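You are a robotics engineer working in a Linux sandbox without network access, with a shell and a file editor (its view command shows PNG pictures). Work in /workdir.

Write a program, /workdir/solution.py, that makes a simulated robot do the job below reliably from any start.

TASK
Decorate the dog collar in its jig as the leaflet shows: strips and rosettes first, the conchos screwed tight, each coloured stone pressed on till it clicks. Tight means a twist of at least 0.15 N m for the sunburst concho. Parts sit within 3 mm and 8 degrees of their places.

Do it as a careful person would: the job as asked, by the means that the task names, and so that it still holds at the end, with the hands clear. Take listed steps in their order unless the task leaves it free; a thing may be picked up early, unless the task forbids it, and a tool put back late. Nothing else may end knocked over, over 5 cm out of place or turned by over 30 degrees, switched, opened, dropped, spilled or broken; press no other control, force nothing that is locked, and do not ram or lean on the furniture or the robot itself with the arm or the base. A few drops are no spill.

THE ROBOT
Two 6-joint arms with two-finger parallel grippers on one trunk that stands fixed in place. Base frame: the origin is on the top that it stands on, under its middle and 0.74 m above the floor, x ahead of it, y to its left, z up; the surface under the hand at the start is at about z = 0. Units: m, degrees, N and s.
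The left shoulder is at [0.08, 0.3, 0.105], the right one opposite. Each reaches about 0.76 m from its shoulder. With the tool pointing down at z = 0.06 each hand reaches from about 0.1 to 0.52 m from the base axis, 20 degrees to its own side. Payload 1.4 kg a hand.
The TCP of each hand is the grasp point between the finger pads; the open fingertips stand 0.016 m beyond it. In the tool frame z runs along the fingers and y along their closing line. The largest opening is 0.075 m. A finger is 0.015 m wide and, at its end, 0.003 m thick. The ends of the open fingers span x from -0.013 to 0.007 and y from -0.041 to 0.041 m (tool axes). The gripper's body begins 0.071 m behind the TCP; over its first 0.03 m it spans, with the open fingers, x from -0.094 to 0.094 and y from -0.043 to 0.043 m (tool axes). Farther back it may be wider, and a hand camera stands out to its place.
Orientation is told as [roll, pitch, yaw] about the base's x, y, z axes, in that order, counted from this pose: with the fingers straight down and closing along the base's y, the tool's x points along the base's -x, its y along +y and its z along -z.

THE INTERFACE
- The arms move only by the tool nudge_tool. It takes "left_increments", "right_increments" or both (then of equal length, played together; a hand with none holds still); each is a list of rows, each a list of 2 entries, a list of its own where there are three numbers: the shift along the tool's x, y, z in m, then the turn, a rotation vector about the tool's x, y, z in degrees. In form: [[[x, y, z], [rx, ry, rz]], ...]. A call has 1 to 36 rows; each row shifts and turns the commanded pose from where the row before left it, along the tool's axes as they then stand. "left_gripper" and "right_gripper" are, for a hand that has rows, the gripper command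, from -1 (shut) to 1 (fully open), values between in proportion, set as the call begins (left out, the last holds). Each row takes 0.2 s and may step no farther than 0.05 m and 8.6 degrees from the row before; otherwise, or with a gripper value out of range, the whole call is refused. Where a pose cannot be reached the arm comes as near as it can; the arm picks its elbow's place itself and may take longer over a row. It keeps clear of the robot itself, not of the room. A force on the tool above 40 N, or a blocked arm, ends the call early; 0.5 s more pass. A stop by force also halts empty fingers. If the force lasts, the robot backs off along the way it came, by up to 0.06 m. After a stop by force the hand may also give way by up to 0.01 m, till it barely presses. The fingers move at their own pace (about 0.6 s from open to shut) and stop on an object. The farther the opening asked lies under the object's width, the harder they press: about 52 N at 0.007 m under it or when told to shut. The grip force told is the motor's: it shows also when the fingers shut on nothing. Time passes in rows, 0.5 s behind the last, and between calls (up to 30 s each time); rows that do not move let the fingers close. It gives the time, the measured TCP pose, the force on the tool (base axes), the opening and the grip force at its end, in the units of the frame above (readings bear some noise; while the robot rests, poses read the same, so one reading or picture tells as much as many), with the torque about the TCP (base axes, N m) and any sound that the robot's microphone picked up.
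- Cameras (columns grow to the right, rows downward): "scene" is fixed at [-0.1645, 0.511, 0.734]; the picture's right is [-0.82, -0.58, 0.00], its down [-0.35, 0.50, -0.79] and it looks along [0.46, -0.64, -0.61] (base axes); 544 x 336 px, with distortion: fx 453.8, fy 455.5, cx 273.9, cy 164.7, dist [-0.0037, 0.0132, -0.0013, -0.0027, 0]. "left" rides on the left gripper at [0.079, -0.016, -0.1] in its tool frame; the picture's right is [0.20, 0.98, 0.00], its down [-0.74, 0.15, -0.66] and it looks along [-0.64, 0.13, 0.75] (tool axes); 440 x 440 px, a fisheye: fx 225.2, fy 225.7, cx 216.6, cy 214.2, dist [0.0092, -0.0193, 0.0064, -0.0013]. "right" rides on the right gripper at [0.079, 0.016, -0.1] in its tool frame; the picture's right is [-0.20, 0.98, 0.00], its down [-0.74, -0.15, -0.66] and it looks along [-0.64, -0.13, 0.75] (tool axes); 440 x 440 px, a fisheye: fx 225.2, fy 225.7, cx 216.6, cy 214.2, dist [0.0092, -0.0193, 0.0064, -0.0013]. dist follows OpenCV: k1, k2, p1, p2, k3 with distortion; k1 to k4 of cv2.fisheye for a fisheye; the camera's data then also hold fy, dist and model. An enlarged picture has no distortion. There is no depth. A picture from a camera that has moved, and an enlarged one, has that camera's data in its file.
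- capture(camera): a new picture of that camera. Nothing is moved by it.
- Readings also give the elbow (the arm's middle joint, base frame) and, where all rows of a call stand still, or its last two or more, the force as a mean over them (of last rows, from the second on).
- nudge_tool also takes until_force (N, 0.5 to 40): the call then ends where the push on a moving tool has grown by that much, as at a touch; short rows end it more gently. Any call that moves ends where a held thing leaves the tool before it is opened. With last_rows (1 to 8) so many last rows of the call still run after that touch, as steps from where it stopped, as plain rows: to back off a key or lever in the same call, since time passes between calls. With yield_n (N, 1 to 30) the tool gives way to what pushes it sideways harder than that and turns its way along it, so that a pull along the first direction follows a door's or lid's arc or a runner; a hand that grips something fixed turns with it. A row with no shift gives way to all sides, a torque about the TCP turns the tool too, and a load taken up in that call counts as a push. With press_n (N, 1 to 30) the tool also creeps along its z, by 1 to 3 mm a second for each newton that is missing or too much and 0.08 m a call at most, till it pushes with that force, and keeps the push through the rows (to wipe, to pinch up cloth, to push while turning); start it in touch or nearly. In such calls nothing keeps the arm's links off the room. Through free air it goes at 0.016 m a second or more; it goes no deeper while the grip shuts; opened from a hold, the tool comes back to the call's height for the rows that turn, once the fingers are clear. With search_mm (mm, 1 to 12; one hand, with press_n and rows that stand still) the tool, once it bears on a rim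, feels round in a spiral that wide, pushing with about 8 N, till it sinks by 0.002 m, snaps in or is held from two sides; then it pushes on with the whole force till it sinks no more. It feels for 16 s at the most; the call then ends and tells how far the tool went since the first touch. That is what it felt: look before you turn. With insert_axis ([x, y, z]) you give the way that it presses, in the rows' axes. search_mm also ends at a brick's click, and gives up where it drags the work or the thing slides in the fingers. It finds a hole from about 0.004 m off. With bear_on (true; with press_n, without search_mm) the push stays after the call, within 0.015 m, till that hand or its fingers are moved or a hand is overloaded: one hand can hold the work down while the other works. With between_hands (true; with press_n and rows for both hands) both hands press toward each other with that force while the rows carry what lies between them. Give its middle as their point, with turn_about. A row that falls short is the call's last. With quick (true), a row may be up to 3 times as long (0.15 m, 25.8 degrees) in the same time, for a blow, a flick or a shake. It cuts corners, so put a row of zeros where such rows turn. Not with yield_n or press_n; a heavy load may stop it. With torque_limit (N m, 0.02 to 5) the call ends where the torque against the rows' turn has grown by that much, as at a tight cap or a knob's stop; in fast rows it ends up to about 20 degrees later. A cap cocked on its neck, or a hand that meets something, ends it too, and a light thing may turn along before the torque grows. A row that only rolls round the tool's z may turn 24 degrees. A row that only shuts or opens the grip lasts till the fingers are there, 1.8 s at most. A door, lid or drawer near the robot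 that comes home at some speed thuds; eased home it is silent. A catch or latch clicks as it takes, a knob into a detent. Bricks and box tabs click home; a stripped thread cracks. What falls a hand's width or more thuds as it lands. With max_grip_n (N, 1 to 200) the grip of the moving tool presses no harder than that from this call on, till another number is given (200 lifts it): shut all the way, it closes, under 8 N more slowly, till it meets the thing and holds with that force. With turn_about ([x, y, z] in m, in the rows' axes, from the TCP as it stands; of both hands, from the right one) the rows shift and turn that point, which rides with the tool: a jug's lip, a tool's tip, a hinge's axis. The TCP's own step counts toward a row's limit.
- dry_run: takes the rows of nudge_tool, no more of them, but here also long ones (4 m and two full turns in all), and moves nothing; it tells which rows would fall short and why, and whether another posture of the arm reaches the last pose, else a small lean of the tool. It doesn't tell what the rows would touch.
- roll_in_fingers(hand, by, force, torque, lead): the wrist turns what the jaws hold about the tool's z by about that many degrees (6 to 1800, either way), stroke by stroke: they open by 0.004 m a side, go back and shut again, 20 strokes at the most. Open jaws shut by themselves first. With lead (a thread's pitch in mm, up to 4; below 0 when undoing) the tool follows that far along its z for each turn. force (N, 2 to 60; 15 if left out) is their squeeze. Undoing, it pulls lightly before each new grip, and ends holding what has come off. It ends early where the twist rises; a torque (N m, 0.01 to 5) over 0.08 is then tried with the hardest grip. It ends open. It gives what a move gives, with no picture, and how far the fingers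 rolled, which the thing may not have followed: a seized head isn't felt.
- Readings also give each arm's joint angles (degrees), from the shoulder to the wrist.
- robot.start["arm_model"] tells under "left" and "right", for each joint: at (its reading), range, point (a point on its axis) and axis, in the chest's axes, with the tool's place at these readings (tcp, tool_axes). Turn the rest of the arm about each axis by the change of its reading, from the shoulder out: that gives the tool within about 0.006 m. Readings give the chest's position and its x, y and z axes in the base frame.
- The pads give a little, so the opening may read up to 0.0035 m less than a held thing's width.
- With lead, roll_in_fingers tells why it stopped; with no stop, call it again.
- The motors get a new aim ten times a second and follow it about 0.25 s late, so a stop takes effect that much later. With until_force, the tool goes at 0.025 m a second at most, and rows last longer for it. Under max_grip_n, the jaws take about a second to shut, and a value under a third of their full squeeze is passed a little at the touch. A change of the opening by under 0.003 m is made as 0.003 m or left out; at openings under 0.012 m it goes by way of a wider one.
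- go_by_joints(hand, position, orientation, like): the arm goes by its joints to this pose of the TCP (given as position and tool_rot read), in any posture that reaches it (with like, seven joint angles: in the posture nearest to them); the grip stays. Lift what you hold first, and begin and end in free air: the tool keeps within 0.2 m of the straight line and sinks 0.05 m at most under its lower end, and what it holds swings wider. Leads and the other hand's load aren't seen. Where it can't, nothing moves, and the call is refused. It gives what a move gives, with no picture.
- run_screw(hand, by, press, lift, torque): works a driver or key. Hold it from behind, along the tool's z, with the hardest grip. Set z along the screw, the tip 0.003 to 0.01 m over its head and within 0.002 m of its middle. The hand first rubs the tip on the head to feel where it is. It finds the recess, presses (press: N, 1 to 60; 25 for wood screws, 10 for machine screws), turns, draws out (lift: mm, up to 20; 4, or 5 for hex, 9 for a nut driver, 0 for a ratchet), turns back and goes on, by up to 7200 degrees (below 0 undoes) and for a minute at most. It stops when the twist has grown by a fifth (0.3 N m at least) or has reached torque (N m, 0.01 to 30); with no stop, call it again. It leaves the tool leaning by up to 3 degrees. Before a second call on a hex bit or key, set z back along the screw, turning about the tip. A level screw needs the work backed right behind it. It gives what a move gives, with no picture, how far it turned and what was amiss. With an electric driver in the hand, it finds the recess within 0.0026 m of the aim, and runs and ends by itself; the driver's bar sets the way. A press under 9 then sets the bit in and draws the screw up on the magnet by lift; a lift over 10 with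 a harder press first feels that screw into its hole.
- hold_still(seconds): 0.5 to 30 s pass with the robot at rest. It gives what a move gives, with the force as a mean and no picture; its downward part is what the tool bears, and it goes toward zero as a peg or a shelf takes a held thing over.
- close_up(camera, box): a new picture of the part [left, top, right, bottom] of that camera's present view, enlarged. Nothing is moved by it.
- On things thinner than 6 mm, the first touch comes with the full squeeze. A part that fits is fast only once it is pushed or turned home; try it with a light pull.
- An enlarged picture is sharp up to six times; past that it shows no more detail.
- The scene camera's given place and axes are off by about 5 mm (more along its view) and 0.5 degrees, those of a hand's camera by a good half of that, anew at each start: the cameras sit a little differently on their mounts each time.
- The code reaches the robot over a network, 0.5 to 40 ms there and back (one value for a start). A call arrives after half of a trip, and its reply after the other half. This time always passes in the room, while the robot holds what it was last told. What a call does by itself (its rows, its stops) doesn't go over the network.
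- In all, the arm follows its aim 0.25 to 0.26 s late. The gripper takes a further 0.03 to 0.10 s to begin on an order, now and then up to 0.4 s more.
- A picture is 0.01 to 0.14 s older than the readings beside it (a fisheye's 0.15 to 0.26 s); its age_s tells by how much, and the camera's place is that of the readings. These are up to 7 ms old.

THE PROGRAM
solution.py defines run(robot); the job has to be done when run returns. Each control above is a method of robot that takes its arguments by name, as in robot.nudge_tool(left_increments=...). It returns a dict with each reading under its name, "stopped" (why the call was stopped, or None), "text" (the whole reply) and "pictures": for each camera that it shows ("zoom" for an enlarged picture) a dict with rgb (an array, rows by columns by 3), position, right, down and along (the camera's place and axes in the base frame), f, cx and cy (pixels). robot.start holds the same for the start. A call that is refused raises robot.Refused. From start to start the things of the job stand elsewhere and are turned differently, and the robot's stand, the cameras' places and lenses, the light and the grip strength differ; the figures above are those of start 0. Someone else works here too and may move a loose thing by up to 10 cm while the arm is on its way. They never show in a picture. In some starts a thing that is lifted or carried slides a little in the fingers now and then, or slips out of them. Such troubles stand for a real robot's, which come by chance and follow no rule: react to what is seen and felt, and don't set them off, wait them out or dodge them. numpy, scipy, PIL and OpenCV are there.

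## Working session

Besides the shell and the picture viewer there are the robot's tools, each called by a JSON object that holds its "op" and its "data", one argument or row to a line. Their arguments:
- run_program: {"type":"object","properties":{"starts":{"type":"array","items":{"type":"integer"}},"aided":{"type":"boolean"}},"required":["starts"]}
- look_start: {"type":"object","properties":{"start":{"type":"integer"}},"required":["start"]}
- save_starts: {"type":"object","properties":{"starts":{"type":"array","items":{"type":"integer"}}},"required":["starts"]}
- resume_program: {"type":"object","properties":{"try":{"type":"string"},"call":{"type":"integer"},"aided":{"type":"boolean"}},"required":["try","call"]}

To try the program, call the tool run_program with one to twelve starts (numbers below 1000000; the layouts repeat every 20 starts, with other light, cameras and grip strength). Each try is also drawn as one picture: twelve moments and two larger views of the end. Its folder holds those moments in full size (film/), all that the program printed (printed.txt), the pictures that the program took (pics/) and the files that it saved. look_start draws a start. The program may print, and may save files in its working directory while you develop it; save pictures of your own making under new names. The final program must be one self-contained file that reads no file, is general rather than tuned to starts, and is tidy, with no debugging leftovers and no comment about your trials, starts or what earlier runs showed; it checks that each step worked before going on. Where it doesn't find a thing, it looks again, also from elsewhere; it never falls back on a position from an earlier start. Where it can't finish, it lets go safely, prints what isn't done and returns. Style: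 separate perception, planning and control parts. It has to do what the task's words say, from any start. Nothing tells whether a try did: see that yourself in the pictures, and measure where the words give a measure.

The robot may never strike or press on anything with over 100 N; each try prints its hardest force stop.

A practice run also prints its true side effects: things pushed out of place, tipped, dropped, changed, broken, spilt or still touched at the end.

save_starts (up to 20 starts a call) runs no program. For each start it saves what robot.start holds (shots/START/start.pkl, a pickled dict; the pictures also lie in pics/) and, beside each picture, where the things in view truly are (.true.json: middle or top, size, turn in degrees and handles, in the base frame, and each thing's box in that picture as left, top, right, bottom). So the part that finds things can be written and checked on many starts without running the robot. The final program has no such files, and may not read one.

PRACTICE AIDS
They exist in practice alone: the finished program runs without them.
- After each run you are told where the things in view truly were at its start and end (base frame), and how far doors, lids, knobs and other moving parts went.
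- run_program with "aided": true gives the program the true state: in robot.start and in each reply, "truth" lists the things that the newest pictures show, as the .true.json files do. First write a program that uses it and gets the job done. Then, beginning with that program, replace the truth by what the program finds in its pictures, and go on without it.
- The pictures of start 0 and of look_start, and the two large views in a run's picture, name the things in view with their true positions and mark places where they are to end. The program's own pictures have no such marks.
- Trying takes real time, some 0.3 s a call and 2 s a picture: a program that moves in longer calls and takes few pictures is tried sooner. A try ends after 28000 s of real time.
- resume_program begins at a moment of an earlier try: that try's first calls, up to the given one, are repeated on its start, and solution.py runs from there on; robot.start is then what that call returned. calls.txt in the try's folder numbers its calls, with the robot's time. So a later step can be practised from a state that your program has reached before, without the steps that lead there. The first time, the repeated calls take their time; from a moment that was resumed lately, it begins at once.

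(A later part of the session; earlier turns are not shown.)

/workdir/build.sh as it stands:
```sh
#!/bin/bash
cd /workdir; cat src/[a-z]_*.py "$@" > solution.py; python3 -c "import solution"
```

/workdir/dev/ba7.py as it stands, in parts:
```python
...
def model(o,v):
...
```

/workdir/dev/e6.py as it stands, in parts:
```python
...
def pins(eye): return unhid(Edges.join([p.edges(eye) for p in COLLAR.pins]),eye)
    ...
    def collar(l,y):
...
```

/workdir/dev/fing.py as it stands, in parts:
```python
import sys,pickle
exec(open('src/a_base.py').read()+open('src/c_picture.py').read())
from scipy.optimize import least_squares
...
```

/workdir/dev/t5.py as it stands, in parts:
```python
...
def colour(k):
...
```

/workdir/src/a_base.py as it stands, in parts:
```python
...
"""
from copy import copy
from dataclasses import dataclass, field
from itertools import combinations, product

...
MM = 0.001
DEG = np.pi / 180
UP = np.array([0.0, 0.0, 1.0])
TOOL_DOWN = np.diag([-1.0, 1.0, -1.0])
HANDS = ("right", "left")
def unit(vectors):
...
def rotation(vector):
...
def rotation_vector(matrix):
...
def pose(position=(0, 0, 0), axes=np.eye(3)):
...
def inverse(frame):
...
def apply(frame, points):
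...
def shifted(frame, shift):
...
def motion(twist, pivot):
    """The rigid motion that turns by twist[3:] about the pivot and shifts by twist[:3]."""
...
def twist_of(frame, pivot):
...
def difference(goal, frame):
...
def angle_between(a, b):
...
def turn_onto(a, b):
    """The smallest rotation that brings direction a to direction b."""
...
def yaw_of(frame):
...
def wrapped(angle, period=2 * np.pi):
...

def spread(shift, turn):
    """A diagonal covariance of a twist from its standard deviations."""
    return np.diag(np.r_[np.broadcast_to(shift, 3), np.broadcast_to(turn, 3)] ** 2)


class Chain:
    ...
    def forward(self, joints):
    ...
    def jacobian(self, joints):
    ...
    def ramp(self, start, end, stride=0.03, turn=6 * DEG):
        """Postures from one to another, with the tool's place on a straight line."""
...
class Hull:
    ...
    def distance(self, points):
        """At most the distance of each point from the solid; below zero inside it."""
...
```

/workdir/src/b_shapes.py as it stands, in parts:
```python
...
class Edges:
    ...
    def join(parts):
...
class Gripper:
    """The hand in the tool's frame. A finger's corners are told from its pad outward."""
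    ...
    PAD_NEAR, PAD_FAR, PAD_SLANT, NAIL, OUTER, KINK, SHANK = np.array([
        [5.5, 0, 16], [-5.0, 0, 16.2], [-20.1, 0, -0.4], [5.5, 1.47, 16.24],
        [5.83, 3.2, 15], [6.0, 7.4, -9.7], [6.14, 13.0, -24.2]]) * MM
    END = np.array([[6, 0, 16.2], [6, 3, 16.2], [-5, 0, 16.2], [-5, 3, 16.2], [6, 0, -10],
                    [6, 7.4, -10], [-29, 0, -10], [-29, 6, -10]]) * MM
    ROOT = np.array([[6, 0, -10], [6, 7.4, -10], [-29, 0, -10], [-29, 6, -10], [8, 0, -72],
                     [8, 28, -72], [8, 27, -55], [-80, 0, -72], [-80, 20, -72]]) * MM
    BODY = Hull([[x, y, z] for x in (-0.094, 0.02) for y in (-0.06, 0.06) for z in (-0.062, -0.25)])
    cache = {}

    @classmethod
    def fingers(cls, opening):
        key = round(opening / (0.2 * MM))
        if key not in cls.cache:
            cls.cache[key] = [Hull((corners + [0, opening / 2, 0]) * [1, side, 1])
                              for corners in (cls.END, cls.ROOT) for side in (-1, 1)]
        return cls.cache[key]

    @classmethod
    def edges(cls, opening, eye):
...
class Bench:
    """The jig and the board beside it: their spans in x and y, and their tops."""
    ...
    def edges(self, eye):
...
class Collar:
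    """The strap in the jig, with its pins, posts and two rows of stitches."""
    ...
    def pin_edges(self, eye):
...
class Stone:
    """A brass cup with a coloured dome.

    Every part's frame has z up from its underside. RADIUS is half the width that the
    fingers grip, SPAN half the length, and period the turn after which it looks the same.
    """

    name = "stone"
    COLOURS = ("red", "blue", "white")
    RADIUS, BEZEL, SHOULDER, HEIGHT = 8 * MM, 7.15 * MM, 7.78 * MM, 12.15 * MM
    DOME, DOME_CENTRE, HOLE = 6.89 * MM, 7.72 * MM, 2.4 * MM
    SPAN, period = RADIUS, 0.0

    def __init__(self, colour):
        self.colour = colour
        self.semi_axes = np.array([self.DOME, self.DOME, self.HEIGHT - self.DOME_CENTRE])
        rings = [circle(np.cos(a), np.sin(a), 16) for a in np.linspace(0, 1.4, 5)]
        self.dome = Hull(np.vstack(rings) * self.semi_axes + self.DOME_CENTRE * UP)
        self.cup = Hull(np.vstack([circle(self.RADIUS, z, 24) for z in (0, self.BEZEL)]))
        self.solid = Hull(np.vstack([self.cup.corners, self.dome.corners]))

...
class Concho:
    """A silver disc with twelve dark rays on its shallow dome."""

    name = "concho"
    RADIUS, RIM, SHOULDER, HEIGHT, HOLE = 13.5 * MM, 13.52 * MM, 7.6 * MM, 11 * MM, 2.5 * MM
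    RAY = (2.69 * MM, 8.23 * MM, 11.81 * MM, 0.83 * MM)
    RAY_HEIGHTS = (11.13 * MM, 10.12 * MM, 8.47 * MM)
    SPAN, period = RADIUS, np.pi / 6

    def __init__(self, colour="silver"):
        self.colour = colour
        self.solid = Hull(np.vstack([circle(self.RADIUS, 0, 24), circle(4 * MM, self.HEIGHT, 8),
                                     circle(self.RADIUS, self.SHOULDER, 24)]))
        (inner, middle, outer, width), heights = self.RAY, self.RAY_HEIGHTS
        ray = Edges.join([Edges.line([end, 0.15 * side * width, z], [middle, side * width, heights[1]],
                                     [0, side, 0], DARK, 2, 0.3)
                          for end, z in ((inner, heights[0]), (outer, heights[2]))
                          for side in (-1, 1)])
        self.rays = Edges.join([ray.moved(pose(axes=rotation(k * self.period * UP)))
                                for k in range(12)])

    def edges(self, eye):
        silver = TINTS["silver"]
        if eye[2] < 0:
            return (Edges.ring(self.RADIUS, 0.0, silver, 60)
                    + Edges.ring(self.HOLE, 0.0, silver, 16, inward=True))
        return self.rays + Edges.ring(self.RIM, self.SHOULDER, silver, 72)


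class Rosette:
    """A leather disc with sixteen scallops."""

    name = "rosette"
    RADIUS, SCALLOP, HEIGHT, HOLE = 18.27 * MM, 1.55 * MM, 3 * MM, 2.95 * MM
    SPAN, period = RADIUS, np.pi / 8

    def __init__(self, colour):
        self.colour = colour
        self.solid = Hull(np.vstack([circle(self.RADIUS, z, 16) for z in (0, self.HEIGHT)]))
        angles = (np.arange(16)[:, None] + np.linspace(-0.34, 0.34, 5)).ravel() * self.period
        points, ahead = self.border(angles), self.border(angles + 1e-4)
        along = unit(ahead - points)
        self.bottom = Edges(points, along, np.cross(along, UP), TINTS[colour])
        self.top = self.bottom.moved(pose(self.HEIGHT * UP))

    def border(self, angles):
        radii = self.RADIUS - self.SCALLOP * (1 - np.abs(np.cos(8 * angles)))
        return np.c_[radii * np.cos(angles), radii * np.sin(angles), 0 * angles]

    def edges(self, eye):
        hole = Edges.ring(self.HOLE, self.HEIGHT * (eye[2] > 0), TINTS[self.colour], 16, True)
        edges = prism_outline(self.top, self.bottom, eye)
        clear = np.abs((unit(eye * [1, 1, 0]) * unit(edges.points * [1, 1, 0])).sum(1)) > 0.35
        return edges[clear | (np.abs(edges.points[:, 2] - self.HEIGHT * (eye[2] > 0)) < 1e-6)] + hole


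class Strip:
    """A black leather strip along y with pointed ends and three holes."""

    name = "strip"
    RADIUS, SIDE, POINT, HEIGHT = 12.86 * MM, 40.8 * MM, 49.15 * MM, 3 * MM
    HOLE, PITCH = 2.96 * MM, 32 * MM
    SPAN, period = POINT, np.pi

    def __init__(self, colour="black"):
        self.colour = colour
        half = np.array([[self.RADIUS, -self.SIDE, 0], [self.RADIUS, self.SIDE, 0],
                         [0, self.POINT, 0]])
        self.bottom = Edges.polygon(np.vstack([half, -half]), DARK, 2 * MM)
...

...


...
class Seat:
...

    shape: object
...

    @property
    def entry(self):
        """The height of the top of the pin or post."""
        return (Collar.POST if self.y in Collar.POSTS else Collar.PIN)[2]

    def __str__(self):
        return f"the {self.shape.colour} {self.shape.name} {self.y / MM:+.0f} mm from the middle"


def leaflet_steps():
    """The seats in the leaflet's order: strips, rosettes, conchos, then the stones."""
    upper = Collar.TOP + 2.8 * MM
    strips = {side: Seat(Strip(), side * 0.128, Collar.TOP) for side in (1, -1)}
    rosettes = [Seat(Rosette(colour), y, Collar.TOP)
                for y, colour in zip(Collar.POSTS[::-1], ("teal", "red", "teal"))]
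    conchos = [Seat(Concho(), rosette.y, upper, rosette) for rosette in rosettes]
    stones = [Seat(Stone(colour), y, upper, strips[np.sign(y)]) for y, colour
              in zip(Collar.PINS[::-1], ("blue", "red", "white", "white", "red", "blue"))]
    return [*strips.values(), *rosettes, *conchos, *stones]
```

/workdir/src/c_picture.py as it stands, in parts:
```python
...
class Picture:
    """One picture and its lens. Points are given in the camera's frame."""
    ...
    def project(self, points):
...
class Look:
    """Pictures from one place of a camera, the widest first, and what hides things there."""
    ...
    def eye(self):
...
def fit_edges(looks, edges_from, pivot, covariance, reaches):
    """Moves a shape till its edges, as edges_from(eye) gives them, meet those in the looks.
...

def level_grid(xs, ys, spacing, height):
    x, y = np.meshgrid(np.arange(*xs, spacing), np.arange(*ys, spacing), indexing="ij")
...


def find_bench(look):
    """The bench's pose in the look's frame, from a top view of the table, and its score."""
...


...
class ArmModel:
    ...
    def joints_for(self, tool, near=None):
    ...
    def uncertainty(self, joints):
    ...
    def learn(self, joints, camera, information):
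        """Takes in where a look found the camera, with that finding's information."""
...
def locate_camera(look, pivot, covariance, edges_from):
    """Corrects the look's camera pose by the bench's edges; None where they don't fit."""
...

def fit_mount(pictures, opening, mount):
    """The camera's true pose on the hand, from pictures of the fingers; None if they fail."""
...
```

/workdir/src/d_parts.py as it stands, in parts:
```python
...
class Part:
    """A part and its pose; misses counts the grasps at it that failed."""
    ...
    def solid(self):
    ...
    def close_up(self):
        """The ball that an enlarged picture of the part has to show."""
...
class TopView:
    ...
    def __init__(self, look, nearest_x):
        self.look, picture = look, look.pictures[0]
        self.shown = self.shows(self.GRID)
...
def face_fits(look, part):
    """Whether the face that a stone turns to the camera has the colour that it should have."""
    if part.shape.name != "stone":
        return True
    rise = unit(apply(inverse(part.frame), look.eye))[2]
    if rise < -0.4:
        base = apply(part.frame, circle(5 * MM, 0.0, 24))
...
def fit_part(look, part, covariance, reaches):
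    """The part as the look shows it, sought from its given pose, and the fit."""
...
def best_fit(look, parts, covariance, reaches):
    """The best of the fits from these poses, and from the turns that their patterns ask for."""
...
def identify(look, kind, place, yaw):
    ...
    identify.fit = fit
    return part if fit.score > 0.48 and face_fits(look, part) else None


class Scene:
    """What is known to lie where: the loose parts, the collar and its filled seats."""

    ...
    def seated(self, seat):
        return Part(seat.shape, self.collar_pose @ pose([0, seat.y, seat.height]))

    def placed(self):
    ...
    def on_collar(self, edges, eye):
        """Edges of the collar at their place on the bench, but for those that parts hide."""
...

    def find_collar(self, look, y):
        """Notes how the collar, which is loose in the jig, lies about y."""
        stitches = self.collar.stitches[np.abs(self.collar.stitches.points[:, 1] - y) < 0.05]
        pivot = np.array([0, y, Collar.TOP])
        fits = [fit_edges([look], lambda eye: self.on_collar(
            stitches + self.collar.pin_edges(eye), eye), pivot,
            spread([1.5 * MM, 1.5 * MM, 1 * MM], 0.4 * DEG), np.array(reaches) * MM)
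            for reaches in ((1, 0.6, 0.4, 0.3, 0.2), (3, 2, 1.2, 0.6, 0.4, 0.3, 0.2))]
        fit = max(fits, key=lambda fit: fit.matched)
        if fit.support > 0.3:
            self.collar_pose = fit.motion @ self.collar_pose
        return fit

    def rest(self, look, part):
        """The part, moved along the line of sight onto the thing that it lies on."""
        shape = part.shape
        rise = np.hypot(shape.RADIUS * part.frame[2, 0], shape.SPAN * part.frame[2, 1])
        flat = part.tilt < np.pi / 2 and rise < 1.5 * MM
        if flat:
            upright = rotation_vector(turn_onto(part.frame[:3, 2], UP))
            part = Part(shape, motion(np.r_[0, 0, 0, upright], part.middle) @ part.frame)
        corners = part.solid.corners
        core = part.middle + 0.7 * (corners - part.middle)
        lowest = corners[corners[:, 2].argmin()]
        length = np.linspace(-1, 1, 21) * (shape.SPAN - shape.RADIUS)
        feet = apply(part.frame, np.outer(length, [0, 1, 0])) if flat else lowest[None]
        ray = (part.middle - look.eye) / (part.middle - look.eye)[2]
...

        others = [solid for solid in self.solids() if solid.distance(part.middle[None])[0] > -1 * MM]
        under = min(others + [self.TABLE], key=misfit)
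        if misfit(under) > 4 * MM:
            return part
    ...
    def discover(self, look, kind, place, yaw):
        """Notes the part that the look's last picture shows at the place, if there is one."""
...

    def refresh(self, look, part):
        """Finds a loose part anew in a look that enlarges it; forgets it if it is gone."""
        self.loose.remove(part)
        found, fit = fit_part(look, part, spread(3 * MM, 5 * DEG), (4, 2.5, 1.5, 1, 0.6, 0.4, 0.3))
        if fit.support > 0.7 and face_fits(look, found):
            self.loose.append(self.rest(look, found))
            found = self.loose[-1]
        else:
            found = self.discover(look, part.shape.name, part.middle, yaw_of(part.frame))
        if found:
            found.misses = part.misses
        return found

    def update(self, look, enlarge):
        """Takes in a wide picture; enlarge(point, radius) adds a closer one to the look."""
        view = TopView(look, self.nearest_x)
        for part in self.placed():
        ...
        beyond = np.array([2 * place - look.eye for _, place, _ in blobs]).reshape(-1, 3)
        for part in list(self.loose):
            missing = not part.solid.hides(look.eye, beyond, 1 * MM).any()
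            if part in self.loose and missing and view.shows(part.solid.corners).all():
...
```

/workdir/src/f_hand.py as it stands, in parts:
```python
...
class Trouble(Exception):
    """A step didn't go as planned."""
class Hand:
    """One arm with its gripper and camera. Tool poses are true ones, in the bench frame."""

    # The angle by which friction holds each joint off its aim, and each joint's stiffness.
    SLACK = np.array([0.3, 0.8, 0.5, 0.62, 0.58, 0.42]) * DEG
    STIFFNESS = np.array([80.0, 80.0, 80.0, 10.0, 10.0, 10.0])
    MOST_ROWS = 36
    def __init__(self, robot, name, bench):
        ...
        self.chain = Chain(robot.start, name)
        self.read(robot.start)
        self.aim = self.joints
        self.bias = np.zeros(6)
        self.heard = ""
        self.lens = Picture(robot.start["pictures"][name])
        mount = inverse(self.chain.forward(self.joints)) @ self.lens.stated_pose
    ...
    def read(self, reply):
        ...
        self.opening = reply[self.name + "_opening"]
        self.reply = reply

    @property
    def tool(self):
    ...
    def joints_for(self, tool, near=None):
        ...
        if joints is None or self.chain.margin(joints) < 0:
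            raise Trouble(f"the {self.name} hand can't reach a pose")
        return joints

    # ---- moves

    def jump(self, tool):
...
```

View /workdir/pics/m1.png

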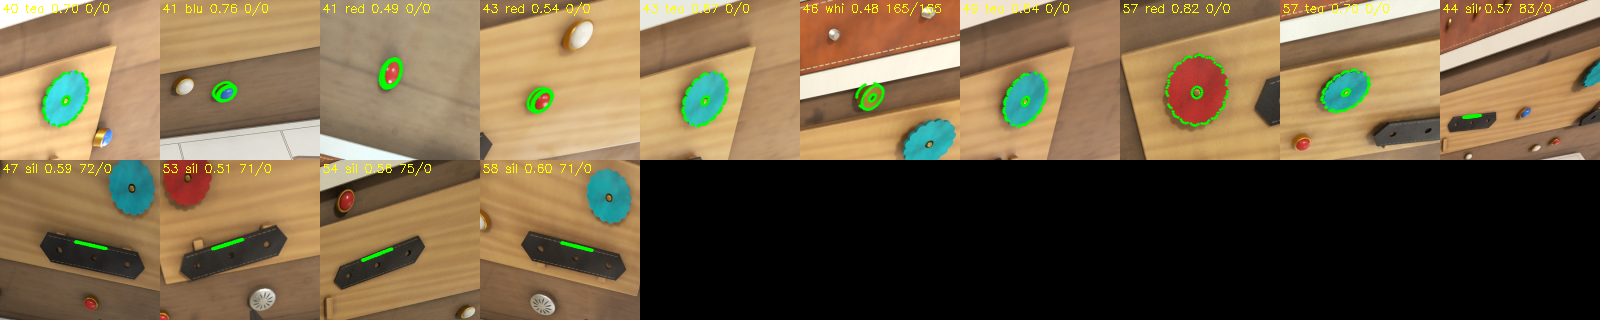

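```bash
cd /workdir && python3 - <<'EOF'
d=open('src/d_parts.py').read()
d=d.replace('''    """Whether the face that a stone turns to the camera has the colour that it should have."""
    if part.shape.name != "stone":
        return True
    rise = unit(apply(inverse(part.frame), look.eye))[2]
''','''    """Whether the part turns a face to the camera that bears it out: a stone's by its colour."""
    rise = unit(apply(inverse(part.frame), look.eye))[2]
    if part.shape.name != "stone":
        return abs(rise) > 0.25
''')
d=d.replace("fit.score > 0.48","fit.score > 0.42")
d=d.replace('''        core = part.middle + 0.7 * (corners - part.middle)
''','''        core = np.vstack([part.middle + 0.7 * (corners - part.middle), part.middle])
''')
d=d.replace('''        others = [solid for solid in self.solids() if solid.distance(part.middle[None])[0] > -1 * MM]
        under = min(others + [self.TABLE], key=misfit)
''','''        under = min(self.solids(), key=misfit)
''')
i=d.index('    def refresh'); j=d.index('    def update')
d=d[:i]+'''    def refresh(self, look, part):
        """Finds a loose part anew in a look that enlarges it; forgets it if it is gone."""
        self.loose.remove(part)
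        found, fit = fit_part(look, part, spread(3 * MM, 5 * DEG), (4, 2.5, 1.5, 1, 0.6, 0.4, 0.3))
        if fit.support > 0.7 and face_fits(look, found):
            found = self.rest(look, found)
        else:
            found = self.discover(look, part.shape.name, part.middle, yaw_of(part.frame))
            if found is None or found.shape.name != part.shape.name:
                return False
            self.loose.remove(found)
        part.shape, part.frame = found.shape, found.frame
        self.loose.append(part)
        return True

'''+d[j:]
d=d.replace('''    def update(self, look, enlarge):
''','''    def update(self, look, enlarge, sure=None):
''').replace('''        for part in list(self.loose):
            missing''','''        for part in [part for part in self.loose if part is not sure]:
            missing''')
d=d.replace('''        return Part(seat.shape, self.collar_pose @ pose([0, seat.y, seat.height]))
''','''        turn = rotation(seat.shape.YAW * UP)
        return Part(seat.shape, self.collar_pose @ pose([0, seat.y, seat.height], turn))

    def is_on(self, part, seat):
        """Whether the part sits over the seat's pin, at whatever depth."""
        offset = inverse(self.seated(seat).frame) @ part.frame
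        askew = part.shape.name == "strip" and abs(wrapped(yaw_of(offset), np.pi)) > 4 * DEG
        return (np.linalg.norm(offset[:2, 3]) < 2.2 * MM and part.tilt < 10 * DEG and not askew
                and part.frame[2, 3] < seat.entry - 0.5 * MM)
''')
i=d.index('    def find_collar'); j=d.index('    def rest')
d=d[:i]+'''    def find_collar(self, look, y):
        """Notes how the collar, which is loose in the jig, lies about y."""
        stitches = self.collar.stitches[np.abs(self.collar.stitches.points[:, 1] - y) < 0.05]

        def attempt(start, reaches):
            self.collar_pose = start
            fit = fit_edges([look], lambda eye: self.on_collar(
                stitches + self.collar.pin_edges(eye), eye), np.array([0, y, Collar.TOP]),
                spread(1 * MM, 0.4 * DEG), np.array(reaches) * MM)
            return fit.support, fit.motion @ start

        known = self.collar_pose
        near, wide = attempt(known, (1, 0.6, 0.4, 0.3, 0.2)), attempt(np.eye(4), (3, 2, 1, 0.5, 0.3, 0.2))
        support, found = near if 1.1 * near[0] > wide[0] else wide
        self.collar_pose = found if support > 0.3 else known
        return support

    def find_on(self, look, seat):
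        """The part that the look shows on the seat's pin, or None."""
        part, doubt = self.seated(seat), spread([seat.shape.PLAY, seat.shape.PLAY, 2 * MM], 2 * DEG)
        starts = [Part(part.shape, shifted(part.frame, rise * UP)) for rise in (0, 3 * MM)]
        part, fit = best_fit(look, starts, doubt, (3, 2, 1, 0.5, 0.3, 0.2))
        self.find_on_fit = fit
        return part if fit.support > 0.5 and self.is_on(part, seat) else None

'''+d[j:]
d=d.replace('''class Scene:
''','''def find_held(look, held):
    """The part in the fingers anew; the look and the part's pose are in the tool's frame."""
    firm = spread([1.5 * MM, 1 * MM, 0.15 * MM], [1 * DEG, 3 * DEG, 3 * DEG])
    found, fit = best_fit(look, [held], firm, (3, 2, 1, 0.5, 0.3, 0.2))
    change = twist_of(found.frame @ inverse(held.frame), held.middle)
    find_held.info = ["firm", fit.support, change]
    if fit.support < 0.55 or np.linalg.norm(change[:3]) > 1.5 * MM:
        slid = [Part(held.shape, motion(np.array([x, 0, z, 0, turn, 0]), held.middle) @ held.frame)
                for x, z, turn in product((0, -4 * MM, 4 * MM), (0, 3 * MM), (0, -0.3, 0.3))]
        loose = spread([3 * MM, 0.7 * MM, 2 * MM], [1 * DEG, 10 * DEG, 3 * DEG])
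        found, fit = best_fit(look, slid, loose, (4, 2.5, 1.5, 1, 0.5, 0.3, 0.2))
        find_held.info += ["slid", fit.support, twist_of(found.frame @ inverse(held.frame), held.middle)]
    return found if fit.support > 0.4 else None


class Scene:
''')
open('src/d_parts.py','w').write(d)

b=open('src/b_shapes.py').read()
b=b.replace('''    Every part's frame has z up from its underside. RADIUS is half the width that the
    fingers grip, SPAN half the length, and period the turn after which it looks the same.
''','''    Every part's frame has z up from its underside. RADIUS is half the width that the
    fingers grip, WAIST the height of the middle of that wall and SPAN half the length.
    PLAY is its room on the pin, YAW its turn there, and period the turn after which it
    looks the same.
''')
b=b.replace("    SPAN, period = RADIUS, 0.0\n","    WAIST, SPAN, PLAY, YAW, period = 3.6 * MM, RADIUS, 0.4 * MM, 0.0, 0.0\n")
b=b.replace("    SPAN, period = RADIUS, np.pi / 6\n","    WAIST, SPAN, PLAY, YAW, period = 3.8 * MM, RADIUS, 0.2 * MM, 0.0, np.pi / 6\n")
b=b.replace("    SPAN, period = RADIUS, np.pi / 8\n","    WAIST, SPAN, PLAY, YAW, period = 1.5 * MM, RADIUS, 0.5 * MM, np.pi / 16, np.pi / 8\n")
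b=b.replace("    SPAN, period = POINT, np.pi\n","    WAIST, SPAN, PLAY, YAW, period = 1.5 * MM, POINT, 1 * MM, 0.0, np.pi\n")
b=b.replace('''    cache = {}

    @classmethod
    def fingers''','''    PALM = np.array(list(product((-94, 20), (-43, 43), (-71, -101)))) * MM
    CAMERA = np.array(list(product((60, 94), (-38, 38), (-75, -125)))) * MM
    WRIST = np.array([-44, 0, -165]) * MM
    cache = {}

    @classmethod
    @lru_cache(maxsize=None)
    def skin(cls, opening):
        """Points on the hand's surface, closest together at the fingertips."""
        def lines(corners, count):
            return np.vstack([np.linspace(*ends, count) for ends in combinations(corners, 2)])

        finger = np.vstack([lines(cls.END[:4], 6), np.linspace(cls.END[:4], cls.END[4:], 10).reshape(-1, 3),
                            lines(cls.ROOT, 4)]) + [0, opening / 2, 0]
        return np.vstack([finger, finger * [1, -1, 1], lines(cls.CAMERA, 4),
                          level_grid((-0.094, 0.025), (-0.043, 0.045), 10.5 * MM, -0.071).reshape(-1, 3)])

    @classmethod
    def fingers''')
open('src/b_shapes.py','w').write(b)
a=open('src/a_base.py').read()
a=a.replace("from itertools import","from functools import lru_cache\nfrom itertools import")
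c=open('src/c_picture.py').read()
i=c.index('def level_grid'); j=c.index('def find_bench')
a=a.replace("def spread(",c[i:j]+"def spread("); c=c[:i]+c[j:]
open('src/a_base.py','w').write(a); open('src/c_picture.py','w').write(c)
EOF
cat > src/e_plan.py <<'EOF'


# ======================================================================================
# Planning
# ======================================================================================

def cheapest(options, further_cost, limit):
    """The (cost, option) that costs least with its further cost, which is found only at need.

    further_cost(option, allowance) gives that cost and the option as it is to be told.
    """
    best = (limit, None)
    for cost, option in sorted(options, key=lambda pair: pair[0]):
        if cost >= best[0]:
            break
        more, option = further_cost(option, best[0] - cost)
        if cost + more < best[0]:
            best = (cost + more, option)
    return best


def tool_axes(yaw, pitch=0.0, roll=0.0):
    """Fingers down, turned about the vertical, then about the closing line and across it."""
    return rotation(yaw * UP) @ rotation([0, pitch, 0]) @ rotation([roll, 0, 0]) @ TOOL_DOWN


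def tool_yaw(tool):
    return yaw_of(tool @ pose(axes=TOOL_DOWN))


def between_pads(held):
    """The part as the pads will hold it: midway between them and square to them."""
    frame, across = held.frame, np.array([0.0, 1.0, 0.0])
    square = turn_onto(frame[:3, 2], frame[:3, 2] * (1 - across))
    if held.shape.name == "strip":
        square = turn_onto(frame[:3, 0], across * np.sign(frame[1, 0]))
    twist = np.r_[-held.middle * across, rotation_vector(square)]
    return Part(held.shape, motion(twist, held.middle) @ frame, held.misses)


@dataclass
class Grasp:
    """A way to take a part; grip is the part's pose in the tool's frame."""

    hand: object
    part: Part
    grip: np.ndarray
    opening: float

    @property
    def tool(self):
        return self.part.frame @ inverse(self.grip)


class Planner:
    """Chooses grasps, places and routes that the arms reach and that keep clear of things.

    A cost of 1 is a small drawback, one of 10 as bad as putting a part down in between.
    """

    CRUISE, LANE, SPARE = 0.075, 0.09, 5 * MM
    MOST_TILT = 12 * DEG
    PITCHES = np.array([0, 6, -6, 12, -12, 20, -20, 28, -28, 35, -35, 40, -40, 44, -44]) * DEG
    # The leaflets lean back behind the board; nothing of them stands before this plane.
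    LEAFLET = (np.array([0.24, 0.0, 0.0]), unit([-1.0, 0.0, 0.58]))
    # How far the fingertips reach past the middle of a part's wall, the best first.
    DEPTHS = {"stone": (1.4, 0.4, -0.8), "concho": (0.8, -0.2, -1.2),
              "rosette": (2.0, 1.2, 0.6), "strip": (1.5, 1.0, 0.6)}

    def __init__(self, scene, hands):
        self.scene, self.hands = scene, hands

    # ---- what a pose costs

    def heading(self, hand, point):
        return unit((point - apply(hand.model.base, hand.chain.points[0])) * [1, 1, 0])

    def crowding(self, hand, joints):
        """The cost of coming near the leaflets, the other hand and the robot's own body."""
        tool, told = hand.model.tool(joints), hand.chain.forward(joints)
        wrist = apply(tool, Gripper.WRIST)
        bulk = np.vstack([apply(tool, np.vstack([Gripper.PALM, Gripper.CAMERA, Gripper.TIP * UP])),
                          wrist + 0.08 * self.heading(hand, wrist)])
        leaflet = ((bulk - self.LEAFLET[0]) @ self.LEAFLET[1]).min()
        other = min(Gripper.BODY.distance(apply(inverse(idle.tool), bulk)).min()
                    for idle in self.hands if idle is not hand)
        foot = hand.chain.points[0, :2]
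        palm = apply(told, Gripper.skin(0.04))[:, :2]
        lens = apply(told, hand.model.mount[:3, 3])[:2]
        body = min(np.linalg.norm(palm[:-1] - foot, axis=1).min() - 0.052,
                   np.linalg.norm(lens - foot) - 0.09, np.linalg.norm(palm, axis=1).min() - 0.055)
        return (max(0.0, 6 * MM - leaflet) / (5 * MM)) ** 2 + (max(0.0, 0.04 - other) / 0.01) ** 2 \
            + (max(0.0, 5 * MM - body) / (2 * MM)) ** 2

    def reach_cost(self, hand, tool, rise):
        """The cost of the arm's postures from this pose to one that much higher."""
        joints = hand.model.joints_for(tool)
        above = None if joints is None else hand.model.joints_for(shifted(tool, rise * UP), joints)
        margin = -1 if above is None else min(hand.chain.margin(joints), hand.chain.margin(above))
        if margin < 1.5 * DEG:
            return np.inf
        return max(0.0, 2 - margin / (3 * DEG)) + self.crowding(hand, joints)

    def touch_cost(self, tool, openings, solids):
        """The cost of the hand's coming near these low things; above them it may come nearer."""
        points = apply(tool, np.vstack([Gripper.skin(opening) for opening in openings]))
        points = points[points[:, 2] < 0.04]
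        both = np.vstack([points, points + 3 * MM * UP])
        gaps = np.min([solid.distance(both) for solid in solids], axis=0) / MM
        return 8 * max(0.0, 0.3 - gaps.min()) + 0.6 * max(0.0, 3.3 - gaps[len(points):].min()) ** 2

    def solids_near(self, point, **which):
        return [solid for solid in self.scene.solids(**which) if solid.distance(point[None])[0] < 0.15]

    # ---- grasps

    def grip_for(self, shape, axes, depth, offset=0.0, along=0.0):
        """The pose in the tool's frame of a part whose axes there are given."""
        point = np.array([offset, 0, Gripper.TIP - depth * MM])
        return pose(point, axes) @ pose([0, -along, -shape.WAIST])

    def usual_grip(self, shape):
        turn = rotation(np.pi / 2 * UP) if shape.name == "strip" else np.eye(3)
        return self.grip_for(shape, TOOL_DOWN @ turn, self.DEPTHS[shape.name][0])

    def approaches(self, hand, part, direct):
        """The tool's orientations that grip the part by its wall, each with its own cost."""
        axis, strip = part.frame[:3, 2], part.shape.name == "strip"
        across = part.frame[:3, 0] if strip else np.cross(UP, axis)
        first = np.arctan2(-across[0], across[1]) if strip or np.linalg.norm(across) > 0.1 else 0.0
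        for yaw in wrapped(first + np.arange(0, 360, 180 if strip else 15) * DEG):
            aligned = np.arctan2(axis @ rotation(yaw * UP)[:, 0], axis[2])
            for pitch, roll in product([*self.PITCHES, np.clip(aligned, -0.7, 0.7)], (0, -0.1, 0.1)):
                axes = tool_axes(yaw, pitch, roll)
                skew, tilt = abs(axes[:, 1] @ axis), abs(wrapped(aligned - pitch))
                if skew > 0.2:
                    continue
                cost = (0.5 * (pitch / (20 * DEG)) ** 2 + 100 * skew ** 2 + 5 * abs(roll)
                        + 0.3 * (yaw / (90 * DEG)) ** 2)
                if direct and tilt < self.MOST_TILT:
                    cost += 1.5 * (tilt / self.MOST_TILT) ** 2
                else:
                    cost += 10 + tilt / (20 * DEG) + max(0.0, tilt - 70 * DEG) / (3 * DEG)
                cost += sum(1 + 3 * (name == hand.name and np.trace(missed.T @ axes) > 2.85)
                            for name, missed in part.misses)
                yield cost, axes

    def best_grip(self, hand, part, axes, solids, allowance):
        """The cost and the grasp at this orientation whose fingers have the most room."""
        shape, width = part.shape, 2 * part.shape.RADIUS
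        shifts = ([(0, along * MM) for along in (0, -8, 8, -16, 16, -24, 24)] if shape.name == "strip"
                  else [(offset * MM, 0) for offset in (0, -2.5, 2.5)])
        options = [(0.8 * rank + abs(offset) / (2.5 * MM) + abs(along) / (25 * MM) + narrow,
                    (depth, offset, along, width + spare))
                   for (rank, depth), (offset, along), (narrow, spare) in product(
                       enumerate(self.DEPTHS[shape.name]), shifts, ((0, 10 * MM), (0.8, 6 * MM)))]

        def touch(option, _):
            grip = self.grip_for(shape, axes.T @ part.frame[:3, :3], *option[:3])
            grasp = Grasp(hand, part, grip, option[3])
            return self.touch_cost(grasp.tool, (grasp.opening, width), solids), grasp

        return cheapest(options, touch, allowance)

    def grasp(self, seat):
        """The best grasp at a known part that suits the seat, or None."""
        options, solids = [], {}
        serves = {hand: bool(self.seatings(hand, self.usual_grip(seat.shape), seat))
                  for hand in self.hands}
        parts = [part for part in self.scene.loose if part.shape.name == seat.shape.name
                 and (part.shape.colour == seat.shape.colour
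                      or part.shape.name == "stone" and part.tilt > 100 * DEG)]
        for part in [part for part in parts if self.scene.is_on(part, seat)] or parts:
            solids[part] = self.solids_near(part.middle, without=part)
            for hand in self.hands:
                far = np.linalg.norm(apply(inverse(hand.model.base), part.middle)[:2]
                                     - hand.chain.points[0, :2])
                way = np.linalg.norm(part.middle - hand.tool[:3, 3]) + abs(part.middle[1] - seat.y)
                options += [(cost + 2 * way + 20 * max(0.0, far - 0.36), (hand, part, axes))
                            for cost, axes in self.approaches(hand, part, serves[hand]) if far < 0.56]

        def further_cost(option, allowance):
            hand, part, axes = option
            tool = pose(part.middle - (Gripper.TIP + 2 * MM) * axes[:, 2], axes)
            reach = self.reach_cost(hand, tool, part.shape.HEIGHT + 5 * MM)
            touch, grasp = self.best_grip(hand, part, axes, solids[part], allowance - reach)
            return (np.inf, None) if grasp is None else (reach + touch, grasp)

        self.last_cost, grasp = cheapest(options, further_cost, 90)
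        return grasp

    # ---- places

    def holding(self, grip, seat, yaw, height):
        """The tool's pose that holds the part over the seat, turned by yaw from its own turn."""
        place = self.scene.seated(seat).frame
        return place @ pose((height - seat.height) * UP, rotation(yaw * UP)) @ inverse(grip)

    def seatings(self, hand, grip, seat):
        """The part's yaws on the seat that the hand can hold, with their costs, anticlockwise."""
        shape = seat.shape
        if angle_between(grip[:3, 2], -UP) > self.MOST_TILT + 4 * DEG:
            return []
        level = self.holding(grip, seat, 0.0, seat.height)
        ahead = yaw_of(pose(axes=turn_onto([1, 0, 0], self.heading(hand, level[:3, 3]))))
        step = shape.period if shape.name in ("strip", "rosette") else 15 * DEG
        middle = np.round((ahead - tool_yaw(level)) / step)
        solids, found = self.solids_near(level[:3, 3]), []
        for yaw in (middle + np.arange(-np.ceil(2 / step), np.ceil(2 / step) + 1)) * step:
            tool = self.holding(grip, seat, yaw, seat.height + 1 * MM)
            cost = self.reach_cost(hand, tool, seat.entry - seat.height + 5 * MM)
            cost += self.touch_cost(tool, (2 * shape.RADIUS + self.SPARE,), solids)
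            if cost < 25 and abs(yaw + tool_yaw(level) - ahead) < 2.2:
                found.append((cost, yaw))
        return found

    def seating(self, hand, seat):
        """The yaw at which to set the held part on its seat, or None."""
        grip = hand.held.frame
        if seat.shape.name == "concho":
            sweep = self.sweep(hand, grip, seat)
            return sweep and sweep[0]

        def turning(yaw):
            turn = tool_yaw(self.holding(grip, seat, yaw, seat.height))
            return 0.2 * abs(turn - tool_yaw(hand.tool)) + 0.4 * abs(turn)

        found = [(cost + turning(yaw), yaw) for cost, yaw in self.seatings(hand, grip, seat)]
        return min(found)[1] if found else None

    def sweep(self, hand, grip, seat):
        """The first and last yaw of the longest clockwise stroke about the seat, or None."""
        runs = []
        for cost, yaw in self.seatings(hand, grip, seat):
            if cost < 3:
                joined = runs and yaw - runs[-1][0] < 16 * DEG
                runs.append((yaw, runs[-1][1] if joined else yaw))
        return max(runs, key=lambda run: run[0] - run[1], default=None)

    def resting_place(self, hand, seat):
        """The tool's pose that sets the held part down, as upright as may be, for the seat."""
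        held, scene = hand.held, self.scene
        usual = self.usual_grip(held.shape)
        takers = [other for other in self.hands
                  if self.seatings(other, self.usual_grip(seat.shape), seat)] or self.hands
        on_board = level_grid((0.08, 0.16), (-0.24, 0.23), 0.02, Bench.BOARD[2]).reshape(-1, 3)
        beside = level_grid((0.08, 0.16), (0.03, 0.09), 0.02, 0.0).reshape(-1, 3)
        spots = np.vstack([on_board, beside + [0, Bench.BOARD[1][1], 0],
                           beside * [1, -1, 1] + [0, Bench.BOARD[1][0], 0]])
        length = np.outer(np.linspace(-1, 1, 9), [0, held.shape.SPAN - held.shape.RADIUS, 0])
        turns = []
        for yaw, pitch in product(np.arange(-180, 180, 30) * DEG, self.PITCHES):
            part = Part(held.shape, pose(axes=tool_axes(yaw, pitch)) @ held.frame)
            if held.shape.name != "strip" or abs(part.frame[1, 1]) > 0.9:
                turns.append((part.tilt / (6 * DEG) + 0.5 * (pitch / (20 * DEG)) ** 2 + 0.1 * abs(yaw),
                              (tool_axes(yaw, pitch), part)))
        least = min(cost for cost, _ in turns)
        turns = [(cost - least, turn) for cost, turn in turns]

        def crowded(spot):
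            room = min(solid.distance(spot + length + 3 * MM * UP).min() for solid in scene.solids()
                       if solid.top > spot[2] + 1 * MM) - held.shape.RADIUS
            return (max(0.0, 0.02 - room) / (5 * MM)) ** 2

        def best_turn(spot, allowance):
            solids = self.solids_near(spot)
            taking = min(self.reach_cost(taker, shifted(pose(axes=rotation(yaw * UP)) @ inverse(usual), spot),
                                         0.03) for taker in takers for yaw in (0, np.pi))

            def cost_of(turn, _):
                axes, part = turn
                under = np.r_[part.middle[:2], part.solid.corners[:, 2].min()]
                tool = pose(spot - under, axes)
                cost = self.touch_cost(shifted(tool, 1 * MM * UP), (2 * held.shape.RADIUS + self.SPARE,),
                                       solids)
                return cost + self.reach_cost(hand, tool, 0.02), tool

            cost, tool = cheapest(turns, cost_of, allowance - taking)
            return (np.inf, None) if tool is None else (cost + taking, tool)

        options = [(crowded(spot) + 3 * np.linalg.norm(spot - hand.tool[:3, 3]) + abs(spot[1] - seat.y),
                    spot) for spot in spots]
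        self.last_cost, tool = cheapest(options, best_turn, 40)
        return tool

    # ---- routes and views

    def reachable(self, hand, tool):
        """The pose, leant outward as far as the arm needs to reach it; None if that fails."""
        axis = np.cross(self.heading(hand, tool[:3, 3]), UP)
        for lean in np.arange(0, 45, 3) * DEG:
            leant = pose(tool[:3, 3], rotation(lean * axis) @ tool[:3, :3])
            joints = hand.model.joints_for(leant)
            if joints is not None and hand.chain.margin(joints) > 1 * DEG:
                return leant
        return None

    def route(self, hand, goal):
        """The poses by way of which the hand goes to the goal; None if it can't."""
        def raised(tool):
            return shifted(tool, max(0.0, self.CRUISE - tool[2, 3]) * UP)

        def in_lane(tool):
            place = np.r_[self.LANE, raised(tool)[1:3, 3]]
            swing = turn_onto(self.heading(hand, tool[:3, 3]), self.heading(hand, place))
            return pose(place, swing @ rotation(tool_yaw(tool) * UP) @ TOOL_DOWN)

        def cost_of(tools, _):
            tools = [self.reachable(hand, tool) for tool in tools]
            if any(tool is None for tool in tools):
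                return np.inf, None
            postures = [hand.joints]
            for tool in tools:
                postures += hand.chain.ramp(postures[-1], hand.model.joints_for(tool))
            return max(self.crowding(hand, joints) for joints in postures), tools

        start = hand.tool
        options = [(0.5 * len(lanes), [raised(start), *map(in_lane, lanes), raised(goal), goal])
                   for lanes in ((), (start,), (goal,), (start, goal))]
        step = difference(goal, start)
        if np.linalg.norm(step[:2]) < 0.015 and np.linalg.norm(step[3:]) < 20 * DEG:
            options.append((-0.1, [goal]))
        return cheapest(options, cost_of, np.inf)[1]

    def views(self, round_number):
        """Hands and poses from which all of the table is seen; each round looks from elsewhere."""
        aside, nearer = ((0, 0), (0.045, 0.025), (-0.035, -0.02), (0.02, 0.05))[round_number % 4]
        places = ([(0.13, y) for y in (-0.275, -0.165, -0.055, 0.055, 0.165, 0.275)]
                  + [(0.035, y) for y in (0.24, 0.08, -0.08, -0.24)])
        for x, y in places:
            tool = pose([x - nearer, y + aside, 0.15], tool_axes(0.0, -3 * DEG))
            hand = self.hands[int(apply(inverse(self.hands[0].model.base), tool[:3, 3])[1] > 0)]
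            for yaw in (0.0, 60 * DEG, -60 * DEG):
                view = self.reachable(hand, tool @ pose(axes=rotation(yaw * UP)))
                if view is not None and self.crowding(hand, hand.model.joints_for(view)) < 6:
                    yield hand, view
                    break

    def parking(self, hand):
        place = apply(hand.model.base, np.r_[0.25, 1.03 * hand.chain.points[0, 1], 0.14])
        return pose([place[0], min(place[1], 0.47), 0.14], TOOL_DOWN)
EOF
python3 - <<'EOF'
f=open('/workdir/src/f_hand.py').read()
i=f.index('    # ---- moves')
f=f[:i]+'''    @property
    def twist(self):
        """The torque about the vertical that resists a clockwise turn."""
        return self.reply[self.name + "_ft_torque"][2]

    @property
    def carried(self):
        return Part(self.held.shape, self.tool @ self.held.frame, self.held.misses)

    def has(self, shape):
        return -5 * MM < self.opening - 2 * shape.RADIUS < 2 * MM

    # ---- moves

    def jump(self, tool):
        """Goes to the pose by the robot's own path, which also tells what the arm aims at."""
        aim = self.joints_for(tool)
        goal = self.chain.forward(aim)
        turn = Rotation.from_matrix(goal[:3, :3] @ TOOL_DOWN).as_euler("xyz", degrees=True)
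        self.read(self.robot.go_by_joints(hand=self.name, position=goal[:3, 3].tolist(),
                                          orientation=turn.tolist()))
        self.aim = aim

    def play(self, postures, **options):
        """Aims the joints at these postures in turn, 0.2 s each."""
        for first in range(0, len(postures), self.MOST_ROWS):
            chunk = postures[first:first + self.MOST_ROWS]
            frames = [self.chain.forward(joints) for joints in [self.aim, *chunk]]
            steps = [inverse(last) @ frame for last, frame in zip(frames, frames[1:])]
            rows = [[step[:3, 3].tolist(), (rotation_vector(step[:3, :3]) / DEG).tolist()]
                    for step in steps]
            self.read(self.robot.nudge_tool(**{self.name + "_increments": rows}, **options))
            self.aim = self.joints if self.reply["stopped"] else chunk[-1]
            if self.reply["stopped"]:
                raise Trouble(f"the {self.name} hand was stopped: {self.reply['stopped']}")

    def travel(self, *tools, stride=0.03):
        postures = [self.aim]
        for tool in tools:
            postures += self.chain.ramp(postures[-1], self.model.joints_for(tool), stride)
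        self.play(postures[1:] + [postures[-1]])
        if np.linalg.norm(difference(tools[-1], self.tool)[:3]) > 0.015:
            raise Trouble(f"the {self.name} hand fell short of its goal")

    def rise(self, height):
        """Goes straight up, slowly, as far as the joints allow."""
        postures, start = [self.aim], self.model.tool(self.aim)
        for rise in np.arange(3 * MM, height + 1 * MM, 3 * MM):
            joints = self.model.joints_for(shifted(start, rise * UP), postures[-1])
            if joints is not None and self.chain.margin(joints) > 0:
                postures.append(joints)
        self.play(postures + [postures[-1]])

    def quiver(self, joints, strengths):
        """Swings of all joints across their slack that leave the tool's place nearly still."""
        swings = np.array(list(product((1, -1), repeat=6))[:32]) * self.SLACK
        shifts = swings @ self.model.jacobian(joints)[:3].T
        swing = swings[np.linalg.norm(shifts * [1, 1, 2], axis=1).argmin()]
        return np.outer(strengths * (-1) ** (np.arange(len(strengths)) // 2), swing)

    def shake_along(self, postures, swings=12):
        """Follows the postures with a quiver that ebbs at the last, so that friction can't hold."""
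        strengths = np.r_[np.full(len(postures), 1.7), np.repeat(np.linspace(1.7, 0.6, swings), 2), 0, 0]
        postures = np.vstack([postures, np.tile(postures[-1], (2 * swings + 2, 1))])
        self.play(postures + self.quiver(postures[-1], strengths))

    def settle(self, tool, tolerance=0.6 * MM, tries=2):
        """Brings the tool to a nearby pose in free air, as exactly as the joints allow."""
        goal = self.joints_for(tool)
        for _ in range(tries):
            self.shake_along(self.chain.ramp(self.aim, goal + self.bias, 5 * MM, 4 * DEG), 14)
            self.bias = np.clip(self.bias + 0.4 * (goal - self.joints), -0.5 * DEG, 0.5 * DEG)
            if np.linalg.norm(difference(tool, self.tool)[:3]) < tolerance:
                break

    def glide(self, tool):
        """Creeps to a nearby pose; a thing that is met on the way can guide the hand."""
        self.shake_along(self.chain.ramp(self.aim, self.joints_for(tool) + self.bias, 0.6 * MM, 1 * DEG))

    def swirl(self, tool, radius):
        """Circles about the pose, ever wider and in again, so that a hole may find its pin."""
        goal, shares = self.joints_for(tool) + self.bias, np.arange(1, 49) / 48
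        angles, radii = shares * 7 * np.pi, radius * np.abs(np.sin(np.pi * shares ** 1.5)) ** 0.7
        aside = np.c_[radii * np.cos(angles), radii * np.sin(angles)]
        self.shake_along(self.aim + np.outer(np.minimum(1, 4 * shares), goal - self.aim)
                         + aside @ np.linalg.inv(self.model.jacobian(goal))[:, :2].T, 10)

    def follow(self, tools):
        """Passes through closely spaced poses, each joint leading by its slack."""
        postures = [self.joints]
        for tool in tools:
            postures.append(self.joints_for(tool, postures[-1]))
        postures = np.array(postures[1:])
        lead = 0.8 * self.SLACK * np.clip(np.gradient(postures, axis=0) / (0.1 * DEG), -1, 1)
        self.play([*(postures + lead)[1:], postures[-1] + lead[-1]])

    def press(self, forces, done):
        """Pushes down with each of these forces in turn till done() holds, and lets up."""
        rest, last = self.aim, 0.0
        per_newton = -self.model.jacobian(self.joints)[2] / self.STIFFNESS
        for force in forces:
            if not done():
                self.shake_along(rest + np.outer(np.linspace(last, force, 8), per_newton), 4)
                last = force
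        self.play(rest + np.outer(np.linspace(last, 0.0, 4), per_newton))

    def set_opening(self, opening, **options):
        command = float(np.clip(2 * opening / Gripper.FULL_OPENING - 1, -1, 1))
        self.play([self.aim] * 5, **{self.name + "_gripper": command}, **options)

    def shut(self, force):
        self.set_opening(0.0, max_grip_n=force)
        self.play([self.aim] * 4)

    # ---- pictures

    def blockers(self):
        frame = inverse(self.model.mount)
        return [(solid, frame) for solid in Gripper.fingers(self.opening) + [Gripper.BODY]]

    def zoom(self, camera, point, radius):
        """An enlarged picture of a ball about the point, for the camera at that pose."""
        local = apply(inverse(camera), point)
        size = float(self.lens.size.min())
        half = np.clip(self.lens.focal[0] * radius / np.linalg.norm(local), size / 12, size / 4)
        middle = np.clip(self.lens.project(local), half, size - half)
        box = np.r_[middle - half, middle + half].tolist()
        return Picture(self.robot.close_up(camera=self.name, box=box)["pictures"]["zoom"])

    def look(self, landmarks, close_up=None):
        """Takes a wide picture, maybe an enlarged one too, and finds where the camera is."""
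        tool, blockers = self.tool, self.blockers()
        camera = tool @ self.model.mount
        pictures = [Picture(self.robot.capture(camera=self.name)["pictures"][self.name])]
        if close_up:
            pictures.append(self.zoom(camera, *close_up))
        if self.held:
            blockers.append((self.held.shape.solid, inverse(self.model.mount) @ self.held.frame))
        look = Look(pictures, camera, blockers)
        look.fit = locate_camera(look, tool[:3, 3], self.model.uncertainty(self.joints), landmarks)
        if look.fit:
            self.model.learn(self.joints, look.camera, look.fit.information)
        return look

    def enlarge(self, look, point, radius):
        return Look([look.pictures[0], self.zoom(look.camera, point, radius)], look.camera,
                    look.blockers)

    def finger_pictures(self):
        return [self.zoom(self.model.mount, np.array([0, side * self.opening / 2, 3 * MM]), 0.026)
                for side in (-1, 1)]
'''
f=f.replace('''        self.read(robot.start)
        self.aim = self.joints
        self.bias = np.zeros(6)
        self.heard = ""
''','''        self.heard, self.held = "", None
        self.read(robot.start)
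        self.aim, self.bias = self.joints, np.zeros(6)
''').replace('''        self.reply = reply

''','''        self.heard += str(reply.get("heard") or "")
        self.reply = reply

''').replace('''    """One arm with its gripper and camera. Tool poses are true ones, in the bench frame."""
''','''    """One arm with its gripper and camera. Tool poses are true ones, in the bench frame.

    held is the part in the fingers, with its pose in the tool's frame.
    """
''').replace('''reach a pose")
        return joints

    @property
    def twist''','''reach a pose")
        return joints

    @property
    def twist''')
open('/workdir/src/f_hand.py','w').write(f)
c=open('/workdir/src/c_picture.py').read()
i=c.index('def fit_mount')
c=c[:i]+'''def fit_mount(views, opening, mount):
    """The camera's true pose on the hand, from views of the open fingers; None if they fail."""
    fit = fit_edges([Look(pictures, mount) for pictures in views],
                    lambda eye: Gripper.edges(opening, eye), Gripper.TIP * UP,
                    spread(3 * MM, 0.3 * DEG), np.array([7, 6, 4, 2.5, 1.5, 0.8, 0.4, 0.3]) * MM)
    fit_mount.fit = fit
    return inverse(fit.motion) @ mount if fit.support > 0.5 else None
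'''
open('/workdir/src/c_picture.py','w').write(c)
EOF
cat > src/g_job.py <<'EOF'


class Job:
    """Does the leaflet's steps in their order, one hand at a time."""

    PASSES = 14
    SQUEEZE = {"strip": 15, "rosette": 15, "concho": 25, "stone": 200}
    # The twist, as it reads with the wrist's friction, that tells of a concho's bearing on
    # its rosette, and the twist that it is tightened to.
    SNUG, TIGHT = 0.13, 0.33

    def __init__(self, robot):
        self.robot, self.seats = robot, leaflet_steps()
        bench = self.find_bench()
        self.hands = [Hand(robot, name, bench) for name in HANDS]
        self.scene = Scene(nearest_x=0.112 - bench[0, 3])
        self.planner = Planner(self.scene, self.hands)
        self.hand, self.rounds = None, 0

    def find_bench(self):
        for attempt in range(4):
            reply = self.robot.capture(camera="scene") if attempt else self.robot.start
            picture = Picture(reply["pictures"]["scene"])
            bench, score = find_bench(Look([picture], picture.stated_pose))
            if score > 0.25:
                return bench
        raise Trouble("the jig isn't in view")

    # ---- moving and looking

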